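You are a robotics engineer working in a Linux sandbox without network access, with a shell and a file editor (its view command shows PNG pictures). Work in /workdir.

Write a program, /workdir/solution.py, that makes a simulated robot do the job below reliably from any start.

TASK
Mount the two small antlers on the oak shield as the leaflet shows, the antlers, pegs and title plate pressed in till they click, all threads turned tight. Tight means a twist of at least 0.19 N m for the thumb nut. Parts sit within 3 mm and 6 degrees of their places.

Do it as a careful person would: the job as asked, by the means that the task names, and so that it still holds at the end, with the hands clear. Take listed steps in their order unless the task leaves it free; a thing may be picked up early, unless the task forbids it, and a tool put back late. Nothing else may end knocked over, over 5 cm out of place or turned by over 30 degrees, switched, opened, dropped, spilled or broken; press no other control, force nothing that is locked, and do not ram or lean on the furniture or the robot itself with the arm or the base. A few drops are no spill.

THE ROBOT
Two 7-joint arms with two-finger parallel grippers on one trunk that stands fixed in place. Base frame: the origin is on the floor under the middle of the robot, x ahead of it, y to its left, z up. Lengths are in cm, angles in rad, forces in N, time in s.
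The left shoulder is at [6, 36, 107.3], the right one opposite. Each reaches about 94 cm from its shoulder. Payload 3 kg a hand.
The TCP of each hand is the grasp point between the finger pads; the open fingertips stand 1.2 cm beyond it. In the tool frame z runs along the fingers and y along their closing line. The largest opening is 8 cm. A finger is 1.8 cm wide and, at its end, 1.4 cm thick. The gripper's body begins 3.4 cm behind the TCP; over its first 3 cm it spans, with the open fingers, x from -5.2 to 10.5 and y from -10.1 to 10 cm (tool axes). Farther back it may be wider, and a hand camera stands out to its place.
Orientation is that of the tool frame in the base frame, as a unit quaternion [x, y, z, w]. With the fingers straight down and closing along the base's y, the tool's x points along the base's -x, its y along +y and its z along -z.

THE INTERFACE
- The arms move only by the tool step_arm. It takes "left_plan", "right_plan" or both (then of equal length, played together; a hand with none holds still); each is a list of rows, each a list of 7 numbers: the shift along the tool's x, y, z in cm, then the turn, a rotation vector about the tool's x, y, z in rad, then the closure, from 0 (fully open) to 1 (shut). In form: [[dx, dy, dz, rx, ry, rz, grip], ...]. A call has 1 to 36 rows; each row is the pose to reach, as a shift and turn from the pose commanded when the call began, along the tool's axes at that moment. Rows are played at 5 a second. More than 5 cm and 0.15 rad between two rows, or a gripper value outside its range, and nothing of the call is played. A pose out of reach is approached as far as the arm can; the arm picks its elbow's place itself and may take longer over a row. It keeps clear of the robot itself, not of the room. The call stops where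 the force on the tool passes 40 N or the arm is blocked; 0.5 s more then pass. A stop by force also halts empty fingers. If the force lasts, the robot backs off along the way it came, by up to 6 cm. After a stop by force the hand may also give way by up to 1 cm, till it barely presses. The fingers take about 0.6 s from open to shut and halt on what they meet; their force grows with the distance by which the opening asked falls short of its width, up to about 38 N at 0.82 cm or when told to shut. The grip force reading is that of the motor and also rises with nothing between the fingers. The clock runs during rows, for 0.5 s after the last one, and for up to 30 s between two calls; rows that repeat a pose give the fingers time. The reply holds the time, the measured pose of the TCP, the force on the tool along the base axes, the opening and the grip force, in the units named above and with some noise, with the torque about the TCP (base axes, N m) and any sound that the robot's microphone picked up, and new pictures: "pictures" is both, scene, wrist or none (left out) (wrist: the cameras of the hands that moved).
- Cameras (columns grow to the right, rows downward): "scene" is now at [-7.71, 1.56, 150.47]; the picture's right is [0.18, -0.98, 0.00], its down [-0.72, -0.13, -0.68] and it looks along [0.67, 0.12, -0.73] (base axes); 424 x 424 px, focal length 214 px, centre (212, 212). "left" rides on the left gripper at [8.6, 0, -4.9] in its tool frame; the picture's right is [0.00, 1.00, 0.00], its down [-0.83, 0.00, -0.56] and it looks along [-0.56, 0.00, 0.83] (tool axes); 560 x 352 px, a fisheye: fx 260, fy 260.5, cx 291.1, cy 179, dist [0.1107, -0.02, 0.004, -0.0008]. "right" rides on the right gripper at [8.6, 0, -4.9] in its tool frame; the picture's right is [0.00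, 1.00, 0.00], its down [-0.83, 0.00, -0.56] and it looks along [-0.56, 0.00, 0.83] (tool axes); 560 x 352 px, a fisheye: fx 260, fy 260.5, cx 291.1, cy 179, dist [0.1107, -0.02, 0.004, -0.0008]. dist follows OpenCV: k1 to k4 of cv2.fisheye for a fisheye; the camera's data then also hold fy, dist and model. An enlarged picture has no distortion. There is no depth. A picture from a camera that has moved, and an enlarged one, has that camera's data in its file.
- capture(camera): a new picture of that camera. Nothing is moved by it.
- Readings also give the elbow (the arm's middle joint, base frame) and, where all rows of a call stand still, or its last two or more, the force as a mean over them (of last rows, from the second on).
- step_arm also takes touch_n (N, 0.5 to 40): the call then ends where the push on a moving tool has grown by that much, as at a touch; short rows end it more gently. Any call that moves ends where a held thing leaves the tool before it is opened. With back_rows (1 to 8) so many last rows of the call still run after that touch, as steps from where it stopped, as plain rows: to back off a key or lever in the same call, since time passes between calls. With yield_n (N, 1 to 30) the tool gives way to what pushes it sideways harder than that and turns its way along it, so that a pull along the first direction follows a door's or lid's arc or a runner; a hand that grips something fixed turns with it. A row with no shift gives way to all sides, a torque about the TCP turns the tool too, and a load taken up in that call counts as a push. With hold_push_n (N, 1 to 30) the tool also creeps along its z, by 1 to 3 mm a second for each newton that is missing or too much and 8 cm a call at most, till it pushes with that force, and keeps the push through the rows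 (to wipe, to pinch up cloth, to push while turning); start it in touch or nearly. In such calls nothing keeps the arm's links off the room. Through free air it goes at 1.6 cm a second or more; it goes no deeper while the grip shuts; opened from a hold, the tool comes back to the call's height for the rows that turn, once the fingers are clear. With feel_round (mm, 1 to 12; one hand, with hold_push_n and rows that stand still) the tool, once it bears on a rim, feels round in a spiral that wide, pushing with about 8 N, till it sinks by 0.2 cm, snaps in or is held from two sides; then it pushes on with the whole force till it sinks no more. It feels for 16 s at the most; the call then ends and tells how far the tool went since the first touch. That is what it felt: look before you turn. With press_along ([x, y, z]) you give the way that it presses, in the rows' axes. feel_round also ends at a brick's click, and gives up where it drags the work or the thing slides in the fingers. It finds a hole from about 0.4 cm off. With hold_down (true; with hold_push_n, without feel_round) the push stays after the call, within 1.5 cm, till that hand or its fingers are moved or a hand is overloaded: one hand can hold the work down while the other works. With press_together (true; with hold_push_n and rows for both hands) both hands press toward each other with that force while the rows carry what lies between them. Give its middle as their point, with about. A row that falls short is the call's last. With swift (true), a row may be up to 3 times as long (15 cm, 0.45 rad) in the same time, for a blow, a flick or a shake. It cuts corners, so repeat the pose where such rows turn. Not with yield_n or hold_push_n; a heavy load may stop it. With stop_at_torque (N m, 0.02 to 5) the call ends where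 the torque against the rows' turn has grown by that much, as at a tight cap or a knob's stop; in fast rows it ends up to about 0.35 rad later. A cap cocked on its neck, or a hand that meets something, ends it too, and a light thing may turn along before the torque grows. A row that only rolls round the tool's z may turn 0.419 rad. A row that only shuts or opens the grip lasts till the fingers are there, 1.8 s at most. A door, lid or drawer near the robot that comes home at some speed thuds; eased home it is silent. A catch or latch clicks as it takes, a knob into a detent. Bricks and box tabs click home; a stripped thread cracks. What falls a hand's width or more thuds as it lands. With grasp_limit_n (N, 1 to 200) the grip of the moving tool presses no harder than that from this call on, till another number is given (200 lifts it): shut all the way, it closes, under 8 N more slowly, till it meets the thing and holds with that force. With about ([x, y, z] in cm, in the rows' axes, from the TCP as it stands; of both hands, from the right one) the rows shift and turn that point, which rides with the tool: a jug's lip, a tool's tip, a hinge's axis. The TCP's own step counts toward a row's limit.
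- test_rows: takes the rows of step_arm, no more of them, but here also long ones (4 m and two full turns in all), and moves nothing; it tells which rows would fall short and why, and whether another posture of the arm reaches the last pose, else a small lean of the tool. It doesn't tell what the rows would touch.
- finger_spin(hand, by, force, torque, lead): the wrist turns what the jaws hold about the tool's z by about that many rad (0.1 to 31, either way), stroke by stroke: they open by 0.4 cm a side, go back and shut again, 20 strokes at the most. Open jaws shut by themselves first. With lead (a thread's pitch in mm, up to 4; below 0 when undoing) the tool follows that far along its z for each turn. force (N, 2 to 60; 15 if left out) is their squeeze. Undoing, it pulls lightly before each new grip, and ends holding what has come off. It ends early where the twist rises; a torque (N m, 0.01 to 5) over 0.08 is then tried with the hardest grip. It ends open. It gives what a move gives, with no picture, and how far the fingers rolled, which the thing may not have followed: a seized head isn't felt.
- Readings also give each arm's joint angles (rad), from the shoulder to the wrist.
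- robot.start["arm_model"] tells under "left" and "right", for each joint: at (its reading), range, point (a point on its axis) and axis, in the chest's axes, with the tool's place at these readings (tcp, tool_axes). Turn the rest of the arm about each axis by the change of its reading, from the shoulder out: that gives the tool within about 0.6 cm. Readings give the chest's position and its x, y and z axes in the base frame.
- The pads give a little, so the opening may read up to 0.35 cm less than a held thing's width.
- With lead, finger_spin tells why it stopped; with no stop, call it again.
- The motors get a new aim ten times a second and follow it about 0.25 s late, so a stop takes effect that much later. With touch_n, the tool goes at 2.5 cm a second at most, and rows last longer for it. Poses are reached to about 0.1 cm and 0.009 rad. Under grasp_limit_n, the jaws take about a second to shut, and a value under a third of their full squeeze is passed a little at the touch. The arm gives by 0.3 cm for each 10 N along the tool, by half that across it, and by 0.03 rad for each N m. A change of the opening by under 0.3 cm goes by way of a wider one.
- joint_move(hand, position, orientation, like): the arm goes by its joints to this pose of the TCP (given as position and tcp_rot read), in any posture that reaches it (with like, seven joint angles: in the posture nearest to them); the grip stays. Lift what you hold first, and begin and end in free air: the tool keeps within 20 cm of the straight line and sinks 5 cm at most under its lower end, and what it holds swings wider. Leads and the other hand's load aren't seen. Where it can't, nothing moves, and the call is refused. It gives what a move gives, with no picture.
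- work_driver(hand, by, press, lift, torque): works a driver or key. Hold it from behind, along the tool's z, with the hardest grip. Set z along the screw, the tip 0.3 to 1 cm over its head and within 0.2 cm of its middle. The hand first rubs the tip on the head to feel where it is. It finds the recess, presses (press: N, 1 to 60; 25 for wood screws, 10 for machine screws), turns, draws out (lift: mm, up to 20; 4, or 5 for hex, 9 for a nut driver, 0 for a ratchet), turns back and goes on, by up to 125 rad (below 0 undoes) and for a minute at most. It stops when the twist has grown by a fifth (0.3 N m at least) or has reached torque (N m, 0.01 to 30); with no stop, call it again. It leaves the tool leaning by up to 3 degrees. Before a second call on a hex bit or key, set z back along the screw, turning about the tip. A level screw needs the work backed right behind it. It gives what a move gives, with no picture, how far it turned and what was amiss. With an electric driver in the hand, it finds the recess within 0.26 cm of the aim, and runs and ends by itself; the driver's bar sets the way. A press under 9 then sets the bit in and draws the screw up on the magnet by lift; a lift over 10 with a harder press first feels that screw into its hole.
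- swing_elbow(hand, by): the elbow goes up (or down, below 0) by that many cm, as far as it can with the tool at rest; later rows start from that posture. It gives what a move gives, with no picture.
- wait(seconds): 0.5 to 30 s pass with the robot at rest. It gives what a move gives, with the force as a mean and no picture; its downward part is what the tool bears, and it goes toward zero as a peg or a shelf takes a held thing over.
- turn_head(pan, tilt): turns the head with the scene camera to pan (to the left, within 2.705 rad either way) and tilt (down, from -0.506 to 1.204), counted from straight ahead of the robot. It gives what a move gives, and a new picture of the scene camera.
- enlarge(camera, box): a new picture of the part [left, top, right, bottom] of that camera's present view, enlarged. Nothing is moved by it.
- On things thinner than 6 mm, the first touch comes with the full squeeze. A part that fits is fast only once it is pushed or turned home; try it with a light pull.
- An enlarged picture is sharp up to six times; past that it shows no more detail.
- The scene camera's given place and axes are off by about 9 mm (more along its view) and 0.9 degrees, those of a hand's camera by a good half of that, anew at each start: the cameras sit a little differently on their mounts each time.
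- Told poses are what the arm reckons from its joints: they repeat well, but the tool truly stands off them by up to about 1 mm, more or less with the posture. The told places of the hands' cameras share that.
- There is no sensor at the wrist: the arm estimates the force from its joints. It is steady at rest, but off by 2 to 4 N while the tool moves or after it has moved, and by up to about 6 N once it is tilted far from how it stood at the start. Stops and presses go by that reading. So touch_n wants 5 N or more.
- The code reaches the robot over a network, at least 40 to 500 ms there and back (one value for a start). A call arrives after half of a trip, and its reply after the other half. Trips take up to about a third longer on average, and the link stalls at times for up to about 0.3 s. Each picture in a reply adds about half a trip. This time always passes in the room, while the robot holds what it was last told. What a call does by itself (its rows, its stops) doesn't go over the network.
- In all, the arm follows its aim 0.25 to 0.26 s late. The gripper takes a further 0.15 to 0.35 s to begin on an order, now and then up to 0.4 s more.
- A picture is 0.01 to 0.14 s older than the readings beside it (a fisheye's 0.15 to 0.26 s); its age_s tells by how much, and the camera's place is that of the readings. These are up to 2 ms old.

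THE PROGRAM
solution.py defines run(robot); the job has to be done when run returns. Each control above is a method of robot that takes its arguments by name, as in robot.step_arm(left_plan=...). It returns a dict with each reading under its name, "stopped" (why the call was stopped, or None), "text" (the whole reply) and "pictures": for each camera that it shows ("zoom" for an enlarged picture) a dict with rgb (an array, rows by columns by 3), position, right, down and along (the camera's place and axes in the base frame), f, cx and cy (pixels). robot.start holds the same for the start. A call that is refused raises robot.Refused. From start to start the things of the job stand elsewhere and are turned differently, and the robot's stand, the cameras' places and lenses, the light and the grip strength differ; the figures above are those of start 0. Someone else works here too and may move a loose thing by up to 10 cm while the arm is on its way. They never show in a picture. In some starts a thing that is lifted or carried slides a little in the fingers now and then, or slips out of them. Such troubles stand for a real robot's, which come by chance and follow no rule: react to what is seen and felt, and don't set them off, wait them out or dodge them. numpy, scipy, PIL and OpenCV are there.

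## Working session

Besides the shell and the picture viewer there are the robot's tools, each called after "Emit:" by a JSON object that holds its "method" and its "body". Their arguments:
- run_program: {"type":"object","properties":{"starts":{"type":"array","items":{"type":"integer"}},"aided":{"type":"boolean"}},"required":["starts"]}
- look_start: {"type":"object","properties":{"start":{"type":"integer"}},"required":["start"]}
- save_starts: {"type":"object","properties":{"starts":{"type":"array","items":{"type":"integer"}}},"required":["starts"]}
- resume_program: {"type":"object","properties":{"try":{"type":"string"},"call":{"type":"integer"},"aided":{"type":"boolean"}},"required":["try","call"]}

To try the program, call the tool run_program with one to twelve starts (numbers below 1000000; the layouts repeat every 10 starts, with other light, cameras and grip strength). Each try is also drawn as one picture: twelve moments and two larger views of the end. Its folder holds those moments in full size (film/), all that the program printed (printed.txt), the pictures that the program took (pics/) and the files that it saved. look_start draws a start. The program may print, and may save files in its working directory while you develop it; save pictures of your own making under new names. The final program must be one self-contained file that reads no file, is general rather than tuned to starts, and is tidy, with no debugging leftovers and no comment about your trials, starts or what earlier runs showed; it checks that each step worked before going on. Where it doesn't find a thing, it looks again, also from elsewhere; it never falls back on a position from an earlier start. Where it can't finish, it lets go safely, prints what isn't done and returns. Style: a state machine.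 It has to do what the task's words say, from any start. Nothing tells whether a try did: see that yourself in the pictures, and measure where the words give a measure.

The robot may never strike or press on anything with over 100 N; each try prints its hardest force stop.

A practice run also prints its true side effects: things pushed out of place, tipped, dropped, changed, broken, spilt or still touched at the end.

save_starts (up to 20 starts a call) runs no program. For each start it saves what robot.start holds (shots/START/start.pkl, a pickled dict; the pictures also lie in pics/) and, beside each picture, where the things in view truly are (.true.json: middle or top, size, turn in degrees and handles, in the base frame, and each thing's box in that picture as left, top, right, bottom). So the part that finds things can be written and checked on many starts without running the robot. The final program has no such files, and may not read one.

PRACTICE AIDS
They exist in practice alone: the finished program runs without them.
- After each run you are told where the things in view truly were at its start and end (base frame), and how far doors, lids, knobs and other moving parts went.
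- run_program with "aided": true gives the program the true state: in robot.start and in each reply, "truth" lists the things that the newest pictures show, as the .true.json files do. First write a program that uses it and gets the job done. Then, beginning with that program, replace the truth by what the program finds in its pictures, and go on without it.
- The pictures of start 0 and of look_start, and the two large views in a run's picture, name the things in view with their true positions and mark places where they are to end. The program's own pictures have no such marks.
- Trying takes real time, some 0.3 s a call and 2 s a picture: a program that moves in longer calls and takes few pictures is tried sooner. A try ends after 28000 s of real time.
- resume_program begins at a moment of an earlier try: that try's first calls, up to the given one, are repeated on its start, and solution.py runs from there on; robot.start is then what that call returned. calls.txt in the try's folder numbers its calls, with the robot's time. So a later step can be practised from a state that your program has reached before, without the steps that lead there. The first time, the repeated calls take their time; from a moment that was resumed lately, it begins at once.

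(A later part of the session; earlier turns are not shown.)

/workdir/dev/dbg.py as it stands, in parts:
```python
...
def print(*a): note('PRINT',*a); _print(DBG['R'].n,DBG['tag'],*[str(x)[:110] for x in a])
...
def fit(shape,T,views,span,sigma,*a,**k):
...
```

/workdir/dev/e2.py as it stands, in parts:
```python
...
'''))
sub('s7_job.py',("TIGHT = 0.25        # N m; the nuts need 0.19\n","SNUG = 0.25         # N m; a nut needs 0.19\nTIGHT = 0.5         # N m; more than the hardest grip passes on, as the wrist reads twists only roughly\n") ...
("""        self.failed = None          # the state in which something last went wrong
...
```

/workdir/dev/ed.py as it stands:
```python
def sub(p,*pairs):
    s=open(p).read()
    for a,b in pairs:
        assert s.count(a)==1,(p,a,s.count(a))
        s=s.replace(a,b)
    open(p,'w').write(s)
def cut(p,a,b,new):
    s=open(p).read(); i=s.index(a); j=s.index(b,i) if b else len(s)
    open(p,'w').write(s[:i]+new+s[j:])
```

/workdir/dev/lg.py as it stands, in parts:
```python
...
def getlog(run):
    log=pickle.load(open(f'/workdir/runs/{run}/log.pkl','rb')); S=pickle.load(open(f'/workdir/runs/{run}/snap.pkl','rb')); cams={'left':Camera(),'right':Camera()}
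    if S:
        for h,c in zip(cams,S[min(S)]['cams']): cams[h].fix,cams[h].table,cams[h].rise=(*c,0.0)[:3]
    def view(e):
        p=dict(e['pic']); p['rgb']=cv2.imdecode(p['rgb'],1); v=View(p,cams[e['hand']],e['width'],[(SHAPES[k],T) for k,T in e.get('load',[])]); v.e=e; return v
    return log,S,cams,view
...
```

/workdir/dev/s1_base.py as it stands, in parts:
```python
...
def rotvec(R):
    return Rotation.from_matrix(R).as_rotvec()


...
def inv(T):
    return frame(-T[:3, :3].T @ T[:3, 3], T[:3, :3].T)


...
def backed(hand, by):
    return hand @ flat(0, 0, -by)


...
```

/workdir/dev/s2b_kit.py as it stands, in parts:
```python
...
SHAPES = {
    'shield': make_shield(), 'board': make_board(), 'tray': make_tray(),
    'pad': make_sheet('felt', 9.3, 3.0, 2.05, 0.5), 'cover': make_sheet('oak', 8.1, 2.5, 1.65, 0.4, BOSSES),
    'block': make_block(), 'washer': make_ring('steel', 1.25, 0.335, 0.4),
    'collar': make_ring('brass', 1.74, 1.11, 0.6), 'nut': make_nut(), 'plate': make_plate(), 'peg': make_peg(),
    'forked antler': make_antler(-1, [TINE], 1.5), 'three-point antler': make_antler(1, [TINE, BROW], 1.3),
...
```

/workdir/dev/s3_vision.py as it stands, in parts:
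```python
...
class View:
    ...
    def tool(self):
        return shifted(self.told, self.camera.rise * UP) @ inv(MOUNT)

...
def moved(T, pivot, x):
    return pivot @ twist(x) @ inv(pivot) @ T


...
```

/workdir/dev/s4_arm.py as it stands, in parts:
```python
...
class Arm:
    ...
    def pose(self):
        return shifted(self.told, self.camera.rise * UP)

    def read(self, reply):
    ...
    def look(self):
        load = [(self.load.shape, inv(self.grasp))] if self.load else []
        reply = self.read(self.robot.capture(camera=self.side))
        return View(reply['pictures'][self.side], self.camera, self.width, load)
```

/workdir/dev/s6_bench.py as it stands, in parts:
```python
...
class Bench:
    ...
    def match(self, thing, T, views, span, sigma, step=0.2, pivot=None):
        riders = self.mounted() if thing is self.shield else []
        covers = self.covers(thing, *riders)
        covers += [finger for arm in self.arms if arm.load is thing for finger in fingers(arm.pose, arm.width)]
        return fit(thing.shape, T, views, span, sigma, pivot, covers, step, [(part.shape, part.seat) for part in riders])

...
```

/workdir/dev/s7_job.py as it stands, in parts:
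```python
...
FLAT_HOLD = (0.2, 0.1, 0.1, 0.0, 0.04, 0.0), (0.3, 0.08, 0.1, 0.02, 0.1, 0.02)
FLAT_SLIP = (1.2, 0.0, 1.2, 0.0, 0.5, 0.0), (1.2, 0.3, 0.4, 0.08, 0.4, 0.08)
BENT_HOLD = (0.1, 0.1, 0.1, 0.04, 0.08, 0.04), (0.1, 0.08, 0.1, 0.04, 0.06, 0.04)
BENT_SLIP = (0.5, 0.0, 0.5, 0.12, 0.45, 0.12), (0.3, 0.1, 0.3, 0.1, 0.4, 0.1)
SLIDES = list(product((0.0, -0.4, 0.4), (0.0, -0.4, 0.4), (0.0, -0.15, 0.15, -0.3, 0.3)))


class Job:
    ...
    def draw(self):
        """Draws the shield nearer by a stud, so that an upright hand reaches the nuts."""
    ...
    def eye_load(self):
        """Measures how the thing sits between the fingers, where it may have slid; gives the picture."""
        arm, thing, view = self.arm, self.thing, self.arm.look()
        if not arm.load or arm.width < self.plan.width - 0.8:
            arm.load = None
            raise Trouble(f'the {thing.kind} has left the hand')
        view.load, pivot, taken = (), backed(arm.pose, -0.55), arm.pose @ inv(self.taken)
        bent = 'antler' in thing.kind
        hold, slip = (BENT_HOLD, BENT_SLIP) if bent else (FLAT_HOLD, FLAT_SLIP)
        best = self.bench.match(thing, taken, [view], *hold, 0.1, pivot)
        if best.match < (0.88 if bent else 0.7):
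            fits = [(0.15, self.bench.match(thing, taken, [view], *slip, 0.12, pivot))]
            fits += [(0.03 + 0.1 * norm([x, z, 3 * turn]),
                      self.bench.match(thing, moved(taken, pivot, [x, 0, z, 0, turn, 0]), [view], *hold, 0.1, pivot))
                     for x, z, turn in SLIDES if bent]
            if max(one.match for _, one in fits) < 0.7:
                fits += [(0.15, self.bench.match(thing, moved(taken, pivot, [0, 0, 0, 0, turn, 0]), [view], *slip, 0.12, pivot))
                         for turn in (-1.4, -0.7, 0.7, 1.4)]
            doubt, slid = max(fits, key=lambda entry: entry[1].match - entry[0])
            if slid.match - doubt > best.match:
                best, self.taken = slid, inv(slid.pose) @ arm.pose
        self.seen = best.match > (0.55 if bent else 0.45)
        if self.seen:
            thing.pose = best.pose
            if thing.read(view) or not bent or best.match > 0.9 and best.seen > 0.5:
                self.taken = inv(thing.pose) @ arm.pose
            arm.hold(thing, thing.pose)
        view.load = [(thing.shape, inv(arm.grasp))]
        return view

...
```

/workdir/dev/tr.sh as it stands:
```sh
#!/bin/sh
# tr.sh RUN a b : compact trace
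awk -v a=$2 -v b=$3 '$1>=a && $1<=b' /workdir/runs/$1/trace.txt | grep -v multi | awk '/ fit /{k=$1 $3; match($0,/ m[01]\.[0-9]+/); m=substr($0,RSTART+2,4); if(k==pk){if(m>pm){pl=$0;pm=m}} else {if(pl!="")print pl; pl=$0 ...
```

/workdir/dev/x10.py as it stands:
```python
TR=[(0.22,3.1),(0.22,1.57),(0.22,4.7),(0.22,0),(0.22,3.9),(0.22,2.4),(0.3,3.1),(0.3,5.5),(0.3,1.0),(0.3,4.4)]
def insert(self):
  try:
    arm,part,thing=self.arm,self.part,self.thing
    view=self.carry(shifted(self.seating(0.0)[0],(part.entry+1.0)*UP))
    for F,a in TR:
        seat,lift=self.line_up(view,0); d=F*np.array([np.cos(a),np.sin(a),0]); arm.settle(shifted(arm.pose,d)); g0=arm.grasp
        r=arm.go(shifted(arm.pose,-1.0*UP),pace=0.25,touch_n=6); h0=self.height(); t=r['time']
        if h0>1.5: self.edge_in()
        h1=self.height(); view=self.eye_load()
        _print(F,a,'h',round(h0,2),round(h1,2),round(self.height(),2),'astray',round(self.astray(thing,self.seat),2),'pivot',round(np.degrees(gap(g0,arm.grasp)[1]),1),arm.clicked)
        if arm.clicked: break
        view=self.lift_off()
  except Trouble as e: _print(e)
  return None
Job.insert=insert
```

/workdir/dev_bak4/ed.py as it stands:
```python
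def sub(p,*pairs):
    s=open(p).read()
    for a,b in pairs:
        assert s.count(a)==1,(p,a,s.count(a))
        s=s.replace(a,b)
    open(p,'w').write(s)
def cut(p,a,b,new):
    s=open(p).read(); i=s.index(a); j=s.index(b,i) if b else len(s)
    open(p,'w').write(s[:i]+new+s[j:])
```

```bash
cd /workdir/dev; sed -n 60,270p s3_vision.py
```

```text
        self.load = load            # (shape, pose in the tool's frame) of what the hand holds
        axes = np.array([picture['right'], picture['down'], picture['along']], float).T
        self.told = frame(picture['position'], Rotation.from_matrix(axes).as_matrix())
        self.f = np.array([picture['f'], picture.get('fy', picture['f'])])
        self.centre = np.array([picture['cx'], picture['cy']]) - 0.5
        self.dist = picture.get('dist')
        self.size = np.array(self.rgb.shape[1::-1])
        self.feat = cv2.GaussianBlur(self.rgb.astype(np.float32) @ OPPONENT.T, (0, 0), 0.8)
        grain = self.feat - cv2.GaussianBlur(self.feat, (0, 0), 2.0)
        self.noise = float(np.median(norm(grain, axis=2)))
        self.cache = {}

    @property
    def pose(self):
        return shifted(self.told, self.camera.rise * UP) @ self.camera.fix

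    @property
    def tool(self):
        return shifted(self.told, self.camera.rise * UP) @ inv(MOUNT)

    def project(self, points, pose=None):
        return lens(apply(inv(self.pose if pose is None else pose), points), self.f, self.centre, self.dist)

    def scale(self, point):
        """Pixels for each cm at this point."""
        return self.f[0] / norm(point - self.pose[:3, 3])

    def faces(self, T):
        """Whether it looks well enough onto the top of a thing at T."""
        return unit(self.pose[:3, 3] - T[:3, 3]) @ T[:3, 2] > 0.55

    def within(self, uv, margin=3):
        return (uv > margin).all(-1) & (uv < self.size - 1 - margin).all(-1)

    def pick(self, image, uv):
        q = np.clip(np.rint(uv), 0, self.size - 1).astype(int)
        return image[q[..., 1], q[..., 0]]

    def hand(self):
        return fingers(self.tool, self.width) + [(shape, self.tool @ T) for shape, T in self.load]

    def shows(self, points, covers=(), margin=0.1):
        """Which points lie in the picture, behind neither the hand nor the (shape, pose) pairs in covers."""
        shown = self.within(self.project(points), 5)
        for shape, T in self.hand() + list(covers):
            shown[shown] = ~shape.hides(T, points[shown], self.pose[:3, 3], margin)
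        return shown

    def skyline(self, covers):
        """For each pixel, the height at which its ray meets the hand or the covers at the earliest."""
        sky = np.zeros(self.size[::-1], np.float32)
        pieces = [apply(T, corners) for shape, T in self.hand() + list(covers) for corners, _ in shape.hulls]
        for points in sorted(pieces, key=lambda points: points[:, 2].max()):
            own = apply(inv(self.pose), points)
            own = own[own[:, 2] > 0.3]
            if len(own) > 2:
                uv = np.clip(lens(own, self.f, self.centre, self.dist), -3000, 3000)
                cv2.fillConvexPoly(sky, cv2.convexHull(np.rint(uv).astype(np.int32)), float(points[:, 2].max()))
        return cv2.dilate(sky, np.ones((3, 3)))

    @cached_property
    def tint(self):
        return np.log(cv2.GaussianBlur(self.rgb.astype(np.float32), (0, 0), 1.0) + 4) @ TINTS.T

    def likeness(self, colour):
        """How well each pixel has this colour, from 0 to 1."""
        off = np.min([(((self.tint - self.camera.table - middle) / width) ** 2).sum(2)
                      for middle, width in np.array(COLOURS[colour], np.float32)], 0)
        return 1 / (1 + (off / 5) ** 3)

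    def slopes(self, blur):
        """Products of the colour gradients, relative to the brightness, at this blur."""
        blur = round(2 ** (round(2 * np.log2(max(blur, 0.7))) / 2), 2)
        if blur not in self.cache:
            smooth = cv2.GaussianBlur(self.feat, (0, 0), blur)
            gain = np.hypot(blur, 1.2) * 2.5 / (smooth[..., :1] + 8)
            gy, gx = (g * gain for g in np.gradient(smooth, axis=(0, 1)))
            self.cache[blur] = np.stack([(gx * gx).sum(2), (gx * gy).sum(2), (gy * gy).sum(2)], -1)
        return self.cache[blur]

    def find_edges(self, uv, normal, reach):
        """How far along each normal the nearest strong edge lies, and how much to trust it."""
        s = np.arange(-np.ceil(reach) - 1.5, np.ceil(reach) + 1.6, 0.5)
        tangent = normal[:, ::-1] * [1, -1]
        profile = 0
        for side in (-1.5, 0.0, 1.5):
            q = ((uv + side * tangent)[:, None] + s[None, :, None] * normal[:, None]).astype(np.float32)
            profile = profile + cv2.remap(self.feat, q[..., 0], q[..., 1], cv2.INTER_LINEAR,
                                          borderMode=cv2.BORDER_REPLICATE) / 3
        slope = norm(profile[:, 4:] - profile[:, :-4], axis=2)
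        s = s[2:-2]
        peak = (slope[:, 1:-1] >= slope[:, :-2]) & (slope[:, 1:-1] > slope[:, 2:])
        k = 1 + np.argmax(slope[:, 1:-1] * peak * np.exp(-(s[1:-1] / reach) ** 2), 1)
        i = np.arange(len(uv))
        a, b, c = slope[i, k - 1], slope[i, k], slope[i, k + 1]
        offset = s[k] + 0.25 * np.clip((a - c) / np.minimum(a - 2 * b + c, -1e-6), -1, 1)
        floor = 2.0 * self.noise + 0.02 * profile[..., 0].mean(1)
        return offset, np.clip(b / floor - 0.8, 0, 1) * peak[i, k - 1]


def lens(v, f, centre, dist):
    """Pixels of points given in a camera's own frame."""
    if dist is None:
        return v[..., :2] / np.maximum(v[..., 2:], 1e-3) * f + centre
    r = np.maximum(norm(v[..., :2], axis=-1, keepdims=True), 1e-9)
    a = np.minimum(np.arctan2(r, v[..., 2:]), 1.6)
    a2 = a * a
    return v[..., :2] / r * a * (1 + a2 * (dist[0] + a2 * (dist[1] + a2 * (dist[2] + a2 * dist[3])))) * f + centre


class Sight:
    """The edges that one view shows of a shape, which sits at offset on a thing that stands at T."""

    def __init__(self, view, shape, T, covers, offset=np.eye(4)):
        self.view, self.shape, self.offset = view, shape, offset
        own, _, weights = shape.contour(apply(inv(T @ offset), view.pose[:3, 3]))
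        self.shown = view.shows(apply(T @ offset, own), covers)
        self.share = (weights * self.shown).sum() / max(weights.sum(), 1e-9)

    def place(self, T, pivot):
        """Works out the edges' pixels and normals, and how they move with a twist about pivot."""
        view, T = self.view, T @ self.offset
        own, tangents, weights = self.shape.contour(apply(inv(T), view.pose[:3, 3]))
        points = apply(T, own)
        uv = view.project(points)
        self.keep = keep = (weights > 0) & self.shown & view.within(uv)
        points, self.own, self.uv, self.weight = points[keep], own[keep], uv[keep], weights[keep]
        moves = [tangents[keep] @ T[:3, :3].T] + [np.tile(a, (len(points), 1)) for a in pivot[:3, :3].T]
        moves += [np.cross(a, points - pivot[:3, 3]) for a in pivot[:3, :3].T]
        motion = np.moveaxis(view.project(points + 1e-3 * np.array(moves)) - self.uv, 0, -1) * 1e3
        self.normal, self.motion = unit(motion[..., 0])[:, ::-1] * [1, -1], motion[..., 1:]
        return len(points)


def moved(T, pivot, x):
    return pivot @ twist(x) @ inv(pivot) @ T


def search(sights, T, pivot, span, step):
    """The pose on a grid of twists about pivot whose edges lie best on those of the pictures."""
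    arm = np.abs(apply(inv(pivot) @ T, sights[0].shape.body)).max(0)
    lever = np.r_[1, 1, 1, np.hypot(arm[1], arm[2]), np.hypot(arm[0], arm[2]), np.hypot(arm[0], arm[1])]
    while np.prod(2 * np.ceil(span * lever / step) + 1) > 6000:
        step *= 1.15
    grid = np.stack(np.meshgrid(*[np.linspace(-s, s, 2 * int(np.ceil(s * k / step)) + 1)
                                  for s, k in zip(span, lever)]), -1).reshape(-1, 6)
    score, total = np.zeros(len(grid)), 1e-9
    for sight in sights:
        some = slice(None, None, 1 + sight.place(T, pivot) // 220)
        view, n, w = sight.view, sight.normal[some], sight.weight[some]
        uv = sight.uv[some] + np.moveaxis(sight.motion[some] @ grid.T, -1, 0)
        j = view.pick(view.slopes(0.45 * step * view.scale(T[:3, 3])), uv)
        strength = np.sqrt(np.maximum((j * np.c_[n[:, 0] ** 2, 2 * n[:, 0] * n[:, 1], n[:, 1] ** 2]).sum(2), 0))
        score += (strength / (strength + 0.2)) @ w
        total += w.sum()
    score = score / total - 0.01 * ((grid / np.maximum(span, 1e-9)) ** 2).sum(1)
    return moved(T, pivot, grid[np.argmax(score)]), step


class Fit:
    """A pose, the share of the visible edges that agree with it, and the share that is visible."""

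    def __init__(self, pose, sights):
        self.pose, self.sights = pose, sights
        agree = sum((s.weight * s.trust)[np.abs(s.miss) < max(1.5, 0.035 * s.view.scale(pose[:3, 3]))].sum()
                    for s in sights)
        self.match = agree / max(sum(s.weight.sum() for s in sights), 1e-9)
        self.seen = max((s.share for s in sights), default=0.0)


def refine(sights, T, pivot, sigma, prior, reach):
    """Least squares on the edges; sigma is how far each part of the twist from prior is trusted."""
    sigma = np.maximum(np.asarray(sigma, float), 1e-4)
    change = inv(pivot) @ T @ inv(prior) @ pivot
    x = np.r_[change[:3, 3], rotvec(change[:3, :3])]
    for shrink in (1.0, 1.0, 0.7, 0.5, 0.35, 0.25, 0.2, 0.2):
        sights = [s for s in sights if s.place(T, pivot)]
        rows = [np.zeros((0, 9))]
        for s in sights:
            pixels = max(2.5, shrink * reach * s.view.scale(T[:3, 3]))
            s.miss, s.trust = s.view.find_edges(s.uv, s.normal, pixels)
            rows.append(np.c_[np.einsum('na,nak->nk', s.normal, s.motion), s.miss, s.weight * s.trust,
                              np.full(len(s.uv), pixels)])
        rows = np.vstack(rows)
        A, b, weight, dx = rows[:, :6], rows[:, 6], rows[:, 7], np.zeros(6)
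        for k in range(5):
            w = 0.1 * weight / (1 + ((b - A @ dx) / (rows[:, 8] * (0.6 if k < 2 else 0.3))) ** 2)
            dx = np.linalg.solve((A.T * w) @ A + np.diag(sigma ** -2), (A.T * w) @ b - x / sigma ** 2)
        x += dx
        T = moved(prior, pivot, x)
    return Fit(T, sights)


def fit(shape, T, views, span, sigma, pivot=None, covers=(), step=0.2, riders=()):
    """Finds a shape's pose near T: on a grid of twists about pivot within span first, then finely.

    riders are (shape, offset) pairs that move with it, and whose edges count as its own.
    """
    members = [(shape, np.eye(4)), *riders]

    def sighted(pose):
        hiding = [(own, pose @ offset) for own, offset in members]
        sights = [Sight(view, own, pose, [*covers, *hiding[:k], *hiding[k + 1:]], offset)
                  for view in views for k, (own, offset) in enumerate(members)]
        return [sight for sight in sights if sight.share > 0.04]

    prior, span = T, np.array(span, float)
    pivot = frame(apply(T, shape.middle)) if pivot is None else pivot
    sights = sighted(T)
    while span.any() and sights:
        T, used = search(sights, T, pivot, span, step)
```

```bash
cd /workdir/dev; cat > t41.py <<'E'
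from lg import *
import time
run=sys.argv[1]; log,S,cams,view=getlog(run); ims=[]
E={e['n']:e for e in log}
ns=[int(x) for x in sys.argv[2].split(',')]
kind,G=E[ns[0]]['load'][0]; shape=SHAPES[kind]
for n in ns:
    v=view(E[n]); v.load=(); tool=v.tool; pivot=backed(tool,-0.55); taken=tool@G; t=time.time(); res=[]
    for turn in np.arange(-2.4,2.41,0.2):
      for x,z in product((-0.6,0,0.6),repeat=2):
        f=fit(shape,moved(taken,pivot,[x,0,z,0,turn,0]),[v],(0.3,0,0.3,0.1,0.1,0.1),(0.3,0.1,0.3,0.15,0.2,0.15),pivot,(),0.12)
        ch=inv(pivot)@f.pose@inv(taken)@pivot
        res.append((f.match,f.seen,turn,x,z,ch[:3,3],rotvec(ch[:3,:3]),f.pose,sum(s.weight.sum() for s in f.sights)))
    res.sort(key=lambda r:-r[0]); print(n,round(time.time()-t))
    for r in res[:6]: print('  ',*[np.round(x,2) for x in r[:7]],round(r[8],1))
    ims.append(draw(v,[(shape,res[0][7])]))
while len(ims)%2: ims.append(0*ims[0])
cv2.imwrite('/workdir/pics/a.png',np.vstack([np.hstack(ims[i:i+2]) for i in range(0,len(ims),2)])[...,::-1])
E
python3 t41.py 040_start65 99,102,108,110
```

```text
99 19
   0.81 0.98 1.2 0.6 0.6 [ 0.08 -0.09  0.99] [0.18 1.12 0.  ] 310.0
   0.79 0.99 1.2 0 0.6 [ 0.04 -0.08  1.03] [0.18 1.12 0.  ] 311.0
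   0.74 0.98 1.0 0 0.6 [-0.04 -0.17  0.7 ] [0.2  1.02 0.05] 299.0
   0.69 0.21 -1.8 -0.6 -0.6 [-0.63 -0.03 -0.65] [-0.04 -1.77  0.03] 28.0
   0.67 0.92 0.8 -0.6 0 [-0.18 -0.1   0.49] [0.19 0.94 0.03] 283.0
   0.67 0.97 1.0 -0.6 0.6 [-0.18 -0.13  0.56] [0.19 0.95 0.04] 293.0
102 20
   0.87 0.92 0.8 0 0.6 [ 0.06 -0.04  0.68] [ 0.11  0.88 -0.05] 257.0
   0.87 0.95 1.0 0.6 0.6 [ 0.08 -0.05  0.67] [ 0.11  0.89 -0.04] 260.0
   0.86 0.94 0.8 0.6 0.6 [ 0.08 -0.04  0.64] [ 0.11  0.88 -0.05] 260.0
   0.85 0.93 0.8 0.6 0 [ 0.12 -0.05  0.49] [ 0.11  0.85 -0.05] 259.0
   0.85 0.96 1.0 0 0.6 [-0.01 -0.09  0.82] [0.19 0.9  0.02] 268.0
   0.85 0.94 1.0 0 0 [ 0.04 -0.08  0.65] [0.21 0.88 0.03] 267.0
108 18
   0.84 0.91 0.8 0 0.6 [-0.11 -0.1   0.71] [0.2  0.7  0.06] 267.0
   0.83 0.87 0.8 -0.6 0.6 [-0.07 -0.06  0.66] [ 0.13  0.7  -0.02] 245.0
   0.83 0.85 0.6 0 0.6 [ 0.02 -0.09  0.33] [ 0.12  0.61 -0.01] 208.0
   0.82 0.86 0.6 0 0 [ 0.08 -0.07  0.21] [ 0.12  0.59 -0.01] 209.0
   0.82 0.92 0.8 0 -0.6 [ 0.14 -0.05  0.08] [ 0.12  0.58 -0.03] 211.0
   0.81 0.88 0.6 0.6 0 [ 0.14 -0.08  0.07] [ 0.12  0.57 -0.01] 217.0
110 18
   0.86 0.9 0.8 0 0.6 [ 0.04 -0.06  0.72] [ 0.11  0.83 -0.04] 251.0
   0.86 0.94 0.8 0.6 0.6 [ 0.09 -0.07  0.64] [ 0.11  0.83 -0.04] 258.0
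   0.86 0.94 1.0 0.6 0 [ 0.14 -0.06  0.53] [ 0.11  0.82 -0.04] 258.0
   0.86 0.94 1.0 0.6 0.6 [ 0.07 -0.07  0.7 ] [ 0.11  0.84 -0.03] 258.0
   0.85 0.94 1.0 0 0 [ 0.1  -0.05  0.6 ] [ 0.12  0.82 -0.04] 258.0
   0.85 0.94 1.0 0 0.6 [ 0.04 -0.05  0.74] [ 0.12  0.83 -0.04] 257.0
```

View /workdir/pics/a.png

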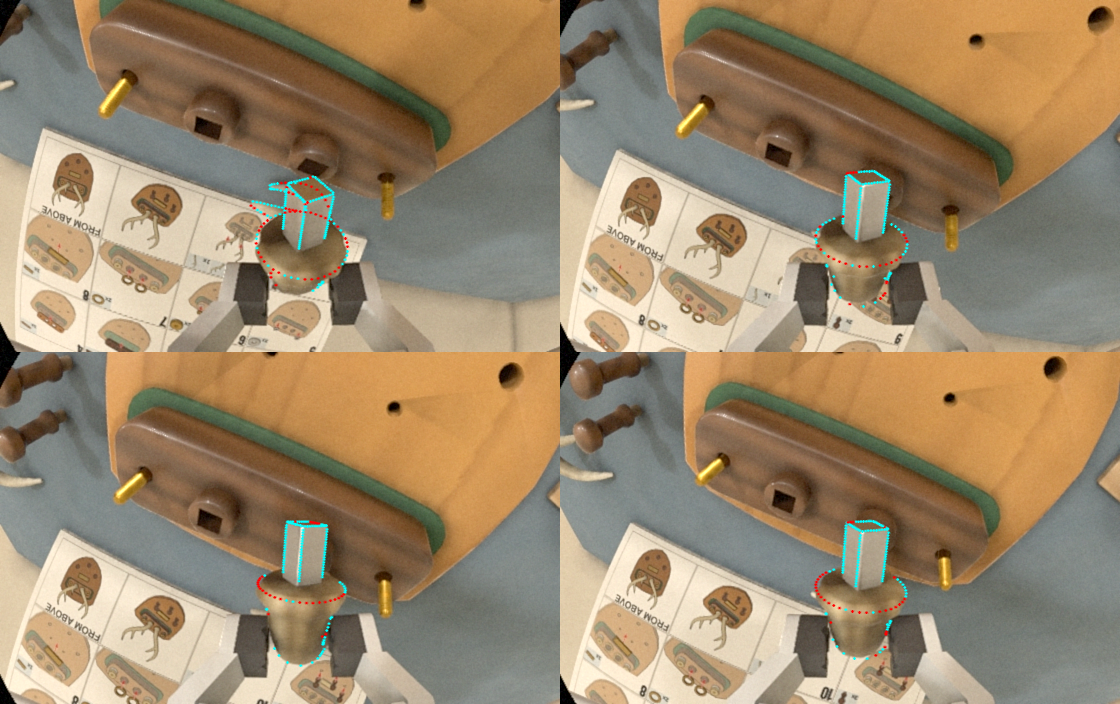

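```bash
cd /workdir/dev; cat > /tmp/e.py <<'E'
from ed import *
sub('s7_job.py',
("SLIDES = list(product((0.0, -0.4, 0.4), (0.0, -0.4, 0.4), (0.0, -0.15, 0.15, -0.3, 0.3)))\n",
"""BENT_SWING = (0.3, 0.0, 0.3, 0.1, 0.1, 0.1), (0.3, 0.1, 0.3, 0.15, 0.2, 0.15)
SLIDES = list(product((0.0, -0.4, 0.4), (0.0, -0.4, 0.4), (0.0, -0.15, 0.15, -0.3, 0.3)))
SWINGS = list(product((0.0, 0.6), (-1.7, -1.4, -1.1, -0.8, -0.5, 0.5, 0.8, 1.1, 1.4, 1.7)))
"""),
("""        view.load, pivot, taken = (), backed(arm.pose, -0.55), arm.pose @ inv(self.taken)
        bent = 'antler' in thing.kind
        hold, slip = (BENT_HOLD, BENT_SLIP) if bent else (FLAT_HOLD, FLAT_SLIP)
        best = self.bench.match(thing, taken, [view], *hold, 0.1, pivot)
        if best.match < (0.88 if bent else 0.7):
            fits = [(0.15, self.bench.match(thing, taken, [view], *slip, 0.12, pivot))]
            fits += [(0.03 + 0.1 * norm([x, z, 3 * turn]),
                      self.bench.match(thing, moved(taken, pivot, [x, 0, z, 0, turn, 0]), [view], *hold, 0.1, pivot))
                     for x, z, turn in SLIDES if bent]
            if max(one.match for _, one in fits) < 0.7:
                fits += [(0.15, self.bench.match(thing, moved(taken, pivot, [0, 0, 0, 0, turn, 0]), [view], *slip, 0.12, pivot))
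                         for turn in (-1.4, -0.7, 0.7, 1.4)]
            doubt, slid = max(fits, key=lambda entry: entry[1].match - entry[0])
""",
"""        view.load, pivot, taken = (), backed(arm.pose, -0.55), arm.pose @ inv(self.taken)
        bent = 'antler' in thing.kind
        hold, slip, swung = (BENT_HOLD, BENT_SLIP, BENT_SWING) if bent else (FLAT_HOLD, FLAT_SLIP, FLAT_SLIP)
        best = tried(hold, step=0.1)
        if best.match < (0.88 if bent else 0.7):
            fits = [(0.15, tried(slip))]
            fits += [(0.03 + 0.1 * norm([x, z, 3 * turn]), tried(hold, x, z, turn, 0.1)) for x, z, turn in SLIDES if bent]
            if max(one.match for _, one in fits) < (0.8 if bent else 0.7):
                swings = [tried(swung, 0.0, z, turn) for z, turn in SWINGS if bent or not z]
                fits += [(0.15, one) for one in swings if one.seen > 0.3]
            doubt, slid = max(fits, key=lambda entry: entry[1].match - entry[0])
"""),
('''gives the picture."""
        arm, thing, view = self.arm, self.thing, self.arm.look()
''','''gives the picture."""
        def tried(freedom, x=0.0, z=0.0, turn=0.0, step=0.12):
            return self.bench.match(thing, moved(taken, pivot, [x, 0, z, 0, turn, 0]), [view], *freedom, step, pivot)

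        arm, thing, view = self.arm, self.thing, self.arm.look()
'''))
E
python3 -c "exec(open('/tmp/e.py').read())"; cd ..; for s in 61 62 68; do echo "=== $s"; grep -E "==|plan|PRINT|snap|pop|left the tool" runs/036_start$s/trace.txt | grep -vE "pad\.|block\.|survey" | cut -c1-170 | awk '$1>85' | head -90 | sed 's/tries //' | tr -s ' ' | grep -vE "\.(pick|choose|release|check) " ; done
```

```text
=== 61
 103 plan left 1.1 w 5.0 at [78.36 42.49 74.03] G [0. 0. 2.45] [ 0. 0. -1.] spot None 19.4 s
 122 plan left 1.4 w 2.18 at [86.67 49.74 75.77] G [-0.31 0.42 2.29] [-0.03 0.48 -0.88] spot None 1.4 s
 129 == forked.insert 0 t 292.1
 160 PRINT insert: as it is held, the forked antler does not go to its place
 160 == forked.recover 1 t None
 160 == forked.go_on 1 t None
 161 PRINT go_on: as it is held, the forked antler gets no nearer to its place
 161 == forked.recover 2 t None
 161 == forked.set_down 2 t None
 185 plan right 1.6 w 2.35 at [58.19 1.24 74.04] G [0. 0. 5.1] [ 0. 0. -1.] spot [60.5 5.2 74. ] 119.1 s
 193 == forked.set_down 4 t 506.4
 204 plan left 1.6 w 2.35 at [60.52 5.15 74. ] G [0. 0. 5.1] [ 0. 0. -1.] spot [60.5 10.2 74. ] 13.1 s
 212 == forked.set_down 6 t 554.7
 223 plan right 14.3 w 1.44 at [59.11 16.56 75.59] G [-6.89 9.03 6.38] [-0.5 -0.8 0.34] HAND spot [ 58.4 -12.04 82.41] 8.3 s
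 231 == forked.hand_over 7 t 598.3
 254 == forked.go_on 8 t 627.6
 255 plan left 0.2 w 2.18 at [57.38 9.06 88.31] G [-0.22 0.48 2.23] [-0.23 0.11 -0.97] spot None 2.4 s
 255 == forked.insert 8 t None
 283 PRINT insert: as it is held, the forked antler does not go to its place
 283 == forked.recover 9 t None
 283 == forked.go_on 9 t None
 284 plan left 11.5 w 2.18 at [80.96 19.45 82.87] G [-0.08 0.26 2.15] [-0.72 0.4 -0.57] HAND spot [66.78 -5.89 82.56] 17.5 s
 284 == forked.hand_over 9 t None
 299 == forked.go_on 10 t 745.5
 300 plan right 4.9 w 1.94 at [66.69 -5.75 87.32] G [-2.68 2.55 4.79] [ 0.84 0.42 -0.36] spot [60.5 5.2 75.4] 5.4 s
 300 == forked.set_down 10 t None
 313 plan left 3.0 w 2.18 at [60.59 5.12 75.44] G [-0.64 0.26 2.7 ] [ 0.6 0.3 -0.74] spot None 1.5 s
 323 == forked.insert 11 t 806.0
 362 == forked.push_home 11 t None
 364 l {'hold_push_n': 16} [82.22 20.87 82.4 ] w 2.38 F [-6. 1.3 14.7] Tz -0.13 heard: snap
 368 == forked.done 11 t None
 368 plan right 8.1 w 2.18 at [ 82.72 -21.69 75.74] G [0.5 0.05 2.65] [-0.35 0.67 -0.66] spot None 2.3 s
 378 == three-.insert 0 t 916.1
 383 PRINT insert: as it is held, the three-point antler does not go to its place
 383 == three-.recover 1 t None
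 383 == three-.go_on 1 t None
 384 plan right 2.6 w 2.18 at [80.05 15.77 82.4 ] G [0.51 0.63 2.6 ] [-0.34 0.65 -0.68] spot [ 85.5 -14.8 75.4] 5.1 s
 384 == three-.set_down 1 t None
 395 plan right 5.9 w 2.12 at [ 85.47 -14.59 75.31] G [0.89 0.44 3.33] [-0.44 0.61 -0.66] spot None 1.5 s
 400 plan right 5.8 w 2.08 at [ 85.34 -14.59 75.33] G [0.97 0.98 3.4 ] [-0.54 0.72 -0.43] spot [63. 5.2 75.4] 1.6 s
 407 == three-.set_down 3 t 983.4
 416 plan left 2.7 w 2.15 at [62.94 5.22 75.4 ] G [0.74 0.39 3.01] [-0.56 0.31 -0.77] spot None 1.4 s
 424 == three-.insert 4 t 1019.0
 497 == three-.push_home 4 t None
 502 l {'hold_push_n': 30} [80.89 14.5 83.03] w 2.35 F [-14.7 7.6 29.4] Tz 0.08 heard: snap
 506 == three-.done 4 t None
 506 == end.finish 0 t None
 506 PRINT all parts are mounted
=== 62
 102 plan left 2.0 w 5.0 at [79.56 60.87 74.04] G [0. 0. 1.65] [ 0. 0. -1.] spot None 73.6 s
 132 plan left 1.7 w 2.12 at [86.76 59.56 75.73] G [-0.64 0.78 2.97] [-0.11 0.44 -0.89] spot None 1.3 s
 139 == forked.insert 0 t 320.6
 219 PRINT insert: as it is held, the forked antler does not go to its place
 219 == forked.recover 1 t None
 219 == forked.go_on 1 t None
 220 plan left 13.5 w 2.12 at [76.56 26.33 82.9 ] G [-0.23 0.04 3.06] [-0.5 0.78 -0.38] HAND spot [67.89 -0.66 92.61] 18.3 s
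 220 == forked.hand_over 1 t None
 235 == forked.go_on 2 t 530.8
 236 plan right 8.1 w 0.96 at [63.74 7.61 97.4 ] G [-0.01 -0.04 -1.38] [ 0.03 -0.1 0.99] HAND spot [67.98 -0.48 88.03] 6.2 s
 236 == forked.hand_over 2 t None
 260 == forked.go_on 3 t 576.2
 261 plan left 0.1 w 2.18 at [63.69 7.43 93.72] G [-0.3 0.45 2.2 ] [-0.02 0.01 -1. ] spot None 5.4 s
 261 == forked.insert 3 t None
 271 == forked.push_home 3 t None
 272 l {'hold_push_n': 10} [77.33 27.34 81.94] w 2.47 F [-3. 1.6 11.3] Tz -0.06 heard: snap
 276 == forked.done 3 t None
 276 plan right 6.5 w 2.08 at [ 82.68 -11.77 75.73] G [0.94 0.97 3.41] [-0.18 0.83 -0.53] spot [85.5 -4.8 75.4] 2.1 s
 284 == three-.set_down 0 t 636.4
 285 r {} [83.42 -3.14 85.72] w 0.0 F [ 1.3 -0.4 -0.3] Tz -0.07 heard: thud | stopped in row 12 (right hand): the held thing left the tool; cp is now the measured one
 285 PRINT set_down: stopped in row 12 (right hand): the held thing left the tool; the commanded pose is now the measured one
 285 == three-.recover 1 t 639.5
 303 plan right 8.6 w 0.96 at [82.45 -8.78 78.07] G [ 0.02 -0. -1.3 ] [-0.09 0. 1. ] HAND spot [63.72 7.54 88.68] 82.4 s
 314 == three-.hand_over 1 t 735.0
 327 PRINT hand_over: the fingers did not close on the three-point antler as they should
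 327 == three-.recover 3 t 771.8
 327 == three-.go_on 3 t 771.8
 328 plan right 8.3 w 0.96 at [63.85 7.52 92.94] G [-0.09 -0.03 -1.29] [-0.08 -0.01 1. ] HAND spot [63.78 7.53 88.78] 6.6 s
 328 == three-.hand_over 3 t None
 345 == three-.go_on 4 t 816.7
 346 PRINT go_on: as it is held, the three-point antler gets no nearer to its place
 346 == three-.recover 5 t None
 346 == three-.set_down 5 t None
 371 plan left 12.2 w 2.15 at [63.42 36.17 75.49] G [-0.09 0.78 2.9 ] [ 0.81 -0.33 -0.49] HAND spot [61.2 -6.68 84.17] 89.5 s
 378 == three-.hand_over 6 t 941.5
 391 == three-.go_on 7 t 967.6
 392 plan right 2.1 w 1.94 at [60.5 -8.14 87.96] G [2.7 2.55 4.77] [-0.77 0.59 -0.26] spot [75.5 -2.3 75.4] 5.5 s
 392 == three-.set_down 7 t None
 405 plan left 6.2 w 2.15 at [75.59 -2.18 75.44] G [0.72 0.28 2.65] [-0.7 0.69 -0.17] spot [58. 32.7 75.4] 1.9 s
 413 == three-.set_down 8 t 1015.4
 424 plan left 2.4 w 2.12 at [57.91 33.1 75.29] G [0.8 0.66 3.2 ] [-0.51 0.38 -0.77] spot None 0.9 s
 434 == three-.insert 9 t 1055.5
 465 == three-.push_home 9 t None
 470 PRINT push_home: the three-point antler does not click
 470 == three-.recover 10 t 1126.2
 470 == three-.go_on 10 t 1126.2
 471 plan left 4.2 w 2.12 at [77.84 22.72 81.38] G [0.86 0.54 3.02] [-0.56 0.51 -0.66] spot None 4.4 s
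 471 == three-.insert 10 t None
 475 PRINT insert: as it is held, the three-point antler does not go to its place
 475 == three-.recover 11 t None
 475 == three-.set_down 11 t None
 498 plan left 5.1 w 2.18 at [72.19 40.53 75.42] G [0.64 0.26 2.7 ] [-0.6 0.3 -0.74] spot None 77.7 s
 505 == three-.insert 12 t 1241.5
 516 == three-.push_home 12 t None
 520 l {'hold_push_n': 24} [77.73 21.45 82.59] w 2.36 F [-9.9 1.9 22.2] Tz 0.17 heard: snap
 524 == three-.done 12 t None
 524 == end.finish 0 t None
 524 PRINT all parts are mounted
=== 68
 91 plan left 1.4 w 5.0 at [76.97 42.24 74.04] G [0.07 0. 2.05] [-0.09 0. -1. ] spot None 18.2 s
 110 plan left 1.4 w 2.18 at [86.69 49.54 75.76] G [-0.31 0.42 2.29] [-0.03 0.48 -0.88] spot None 1.2 s
 117 == forked.insert 0 t 234.7
 136 == forked.push_home 0 t None
 140 l {'hold_push_n': 24} [83.49 20.24 82.23] w 2.38 F [-3.3 4.3 22.1] Tz -0.36 heard: snap
 144 == forked.done 0 t None
 144 plan right 6.0 w 2.15 at [ 82.67 -21.58 75.73] G [0.47 0.48 2.64] [-0.32 0.8 -0.51] spot [58. 12.7 75.4] 1.6 s
 152 == three-.set_down 0 t 306.9
 162 plan left 2.4 w 2.12 at [57.86 12.6 75.45] G [0.8 0.66 3.2 ] [-0.51 0.38 -0.77] spot None 1.3 s
 171 == three-.insert 1 t 344.1
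 179 PRINT insert: the three-point antler is not in the hand as it was
 179 == three-.recover 2 t None
 179 == three-.set_down 2 t None
 206 plan left 3.4 w 2.12 at [63.13 9.57 75.47] G [0.98 0.57 3.35] [-0.62 0.38 -0.69] spot None 102.1 s
 215 == three-.insert 3 t 501.1
 237 == three-.push_home 3 t None
 238 l {'hold_push_n': 10} [83.18 14.09 83.35] w 2.26 F [-4.6 3.6 8.3] Tz -0.3 heard: snap
 242 == three-.done 3 t None
 242 == end.finish 0 t None
 242 PRINT all parts are mounted
```

```bash
cd /workdir; python3 dev/mk.py resume 036_start68 110 only pad,blo,for,thr extra x10.py; cat dev/mk.py; grep -c . runs/036_start68/calls.txt
```

```text
"""mk.py [final | resume RUN N] [stop KIND]"""
import sys,glob,pickle,ast
a=sys.argv[1:]
src=''.join(open(f).read() for f in sorted(glob.glob('/workdir/dev/s[1-8]*_*.py')))
if 'final' not in a:
    res=None
    if 'resume' in a:
        i=a.index('resume'); S=pickle.load(open(f'/workdir/runs/{a[i+1]}/snap.pkl','rb')); n=int(a[i+2]); s=S[n]; s['n']=n; res=pickle.dumps(s)
    src+=f"\nRESUME={res!r}\nSTOP_AT={a[a.index('stop')+1] if 'stop' in a else None!r}\n"+open('/workdir/dev/dbg.py').read()
    src+=f"ONLY={a[a.index('only')+1].split(',') if 'only' in a else None!r}\n"
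    if 'extra' in a: src+=open('/workdir/dev/'+a[a.index('extra')+1]).read()
ast.parse(src); open('/workdir/solution.py','w').write(src)
244
```

Emit:
{"method": "resume_program", "body": {"try": "036_start68", "call": 110, "aided": true}}

```text
start 68: the program ran to its end; ended at 245 s after 12 calls; force stops 0; side effects: mount fork is still touched; picture: runs/041_start68/film.png
truly, at the start (base frame, cm): oak shield middle [77.3, 18.0, 77.5], turned -94.0 degrees; backing pad middle [58.4, 46.9, 75.8], turned -91.0 degrees; walnut block middle [77.0, 42.3, 75.7], turned -86.0 degrees; leather cover middle [67.4, 46.7, 75.8], turned -91.0 degrees; thick washer middle [63.1, -2.5, 76.5], turned -180.0 degrees; thick washer middle [63.1, -8.3, 76.5], turned -180.0 degrees; brass collar middle [63.1, -15.0, 76.6], turned -180.0 degrees; brass collar middle [63.1, -21.8, 76.6], turned -180.0 degrees; thumb nut middle [57.3, -9.1, 74.8], turned 109.0 degrees; thumb nut middle [74.8, -25.0, 74.8], turned -145.0 degrees; forked antler middle [91.3, 43.3, 74.9], turned -172.0 degrees; three-point antler middle [87.3, -15.3, 74.8], turned -8.0 degrees; title plate middle [75.0, -7.3, 74.8], turned 98.0 degrees; hanging peg middle [58.3, 3.8, 76.9], turned 95.0 degrees; hanging peg middle [56.7, -25.3, 76.9], turned -63.0 degrees; hanging peg middle [85.3, 0.3, 76.9], turned -96.0 degrees
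truly, at the end (base frame, cm): oak shield middle [77.3, 18.0, 77.5], turned -94.0 degrees; backing pad middle [82.8, 17.6, 76.2], turned -93.0 degrees; walnut block middle [82.8, 17.6, 78.2], turned -94.0 degrees; leather cover middle [67.4, 46.7, 75.8], turned -91.0 degrees; thick washer middle [63.1, -2.5, 76.5], turned -180.0 degrees; thick washer middle [63.1, -8.3, 76.5], turned -180.0 degrees; brass collar middle [63.1, -15.0, 76.6], turned -180.0 degrees; brass collar middle [63.1, -21.8, 76.6], turned -180.0 degrees; thumb nut middle [57.3, -9.1, 74.8], turned 109.0 degrees; thumb nut middle [74.8, -25.0, 74.8], turned -145.0 degrees; forked antler middle [88.7, 20.8, 79.9], turned -96.0 degrees; three-point antler middle [87.3, -15.3, 74.8], turned -8.0 degrees; title plate middle [75.0, -7.3, 74.8], turned 98.0 degrees; hanging peg middle [58.3, 3.8, 76.9], turned 95.0 degrees; hanging peg middle [56.7, -25.3, 76.9], turned -63.0 degrees; hanging peg middle [85.3, 0.3, 76.9], turned -96.0 degrees
as it is held, the forked antler does not go to its place
real 28 pics 4
```

```bash
cd /workdir; dev/tr.sh 041_start68 0 200 220 | tail -30; dev/tr.sh 036_start68 110 125 200; cd dev; python3 lg.py 041_start68 110 130 2 1
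```

```text
 110 == forked.choose 0 t 222.6
 110 plan left 1.4 w 2.18 at [86.69 49.54 75.76] G [-0.31 0.42 2.29] [-0.03 0.48 -0.88] spot None 1.2 s
 110 == forked.pick 0 t 222.6
 112 fit fork m0.91 s1.00 d [-0.03 -0.03 -0. ] [0.1 0.3 0.4] 
 113 l {'touch_n': 8} [85.72 46.61 80.41] w 3.28 F [ 1. 0.5 -1.1] 
 114 fit fork m0.87 s0.98 d [ 0.02 0.05 -0.01] [ 0.1 -0.3 -0. ] 
 115 l {'touch_n': 8} [86.86 47.65 77.09] w 3.28 F [ 2. 1.2 -0.4] 
 116 l {'touch_n': 8} [86.76 47.67 77.23] w 3.28 F [ 2. -0.2 -0.2] 
 117 fit fork m0.89 s0.81 d [ 0.03 -0.07 -0. ] [-0.6 -0.6 -0.4] 
 118 l {'touch_n': 8} [86.76 47.58 77.03] w 3.28 F [2.3 1.3 1.1] 
 119 l {'touch_n': 8} [86.86 47.65 77.1 ] w 3.28 F [0.2 0.7 0.1] 
 120 l {'grasp_limit_n': 200} [86.85 47.63 77.19] w 2.42 F [ 1. -0.3 2.3] 
 122 fit fork m0.77 s0.93 d [-0.06 -1.02 -0.99] [-7. 3.3 -3.9] 
 122 fit shield m0.77 s0.59 d [-0.06 -0.07 0.02] [ 0. -0.1 0. ] err [-0.15 -0.19 0.02] tilt 0.1/0
 110 fit shield m0.99 s0.71 d [-0.01 -0.02 -0.01] [ 0. -0.1 0.1] err [-0.1 -0.12 -0.01] tilt 0.1/0
 110 fit block m0.94 s0.66 d [-0.03 -0.01 -2.16] [ 0.7 0.4 -0.6] err [-0.11 -0.04 0.16] tilt 0.8/0
 110 == block.done 0
 110 == forked.choose 0
 110 plan left 1.4 w 2.18 at [86.69 49.54 75.76] G [-0.31 0.42 2.29] [-0.03 0.48 -0.88] spot None 1.2 s
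 110 == forked.pick 0
 112 fit fork m0.93 s1.00 d [-0.01 -0.04 -0. ] [0.1 0.1 0.3] 
 113 l {'touch_n': 8} [85.78 46.47 80.34] w 3.28 F [ 0.2 0.8 -0.1] 
 114 fit fork m0.88 s0.97 d [-0.01 0.05 -0.01] [ 0. -0.2 0.1] 
 115 l {'touch_n': 8} [86.79 47.61 77.13] w 3.28 F [-1. 1.1 -1.1] 
 116 fit fork m0.95 s0.80 d [ 0.1 -0.04 -0. ] [-0.7 -0.9 -0.2] 
 117 l {'grasp_limit_n': 200} [86.8 47.62 77.15] w 2.38 F [ 1.2 2.1 -1.1] 
 117 == forked.insert 0 t 234.7
 118 l {'by': 30.0} [86.79 47.6 77.15] w 2.36 F [ 1.1 -0.2 -0.1] left hand out of reach, approached as far as the arm can: row 1
 120 fit fork m0.79 s0.78 d [-0.34 0.43 -0.64] [-0.3 4.4 6.5] 
 120 fit shield m0.77 s0.57 d [-0.05 -0.07 -0. ] [ 0.1 -0. 0. ] err [-0.15 -0.19 -0. ] tilt 0.1/0
 123 fit fork m0.86 s0.80 d [-0.04 0.1 0.02] [0.6 0.4 1.2] 
 123 fit shield m0.76 s0.54 d [-0.04 -0.01 0.02] [ 0. -0.1 0.1] err [-0.18 -0.19 0.02] tilt 0.1/0
 125 INJ [ 0.14 -0.17 0. ]
```

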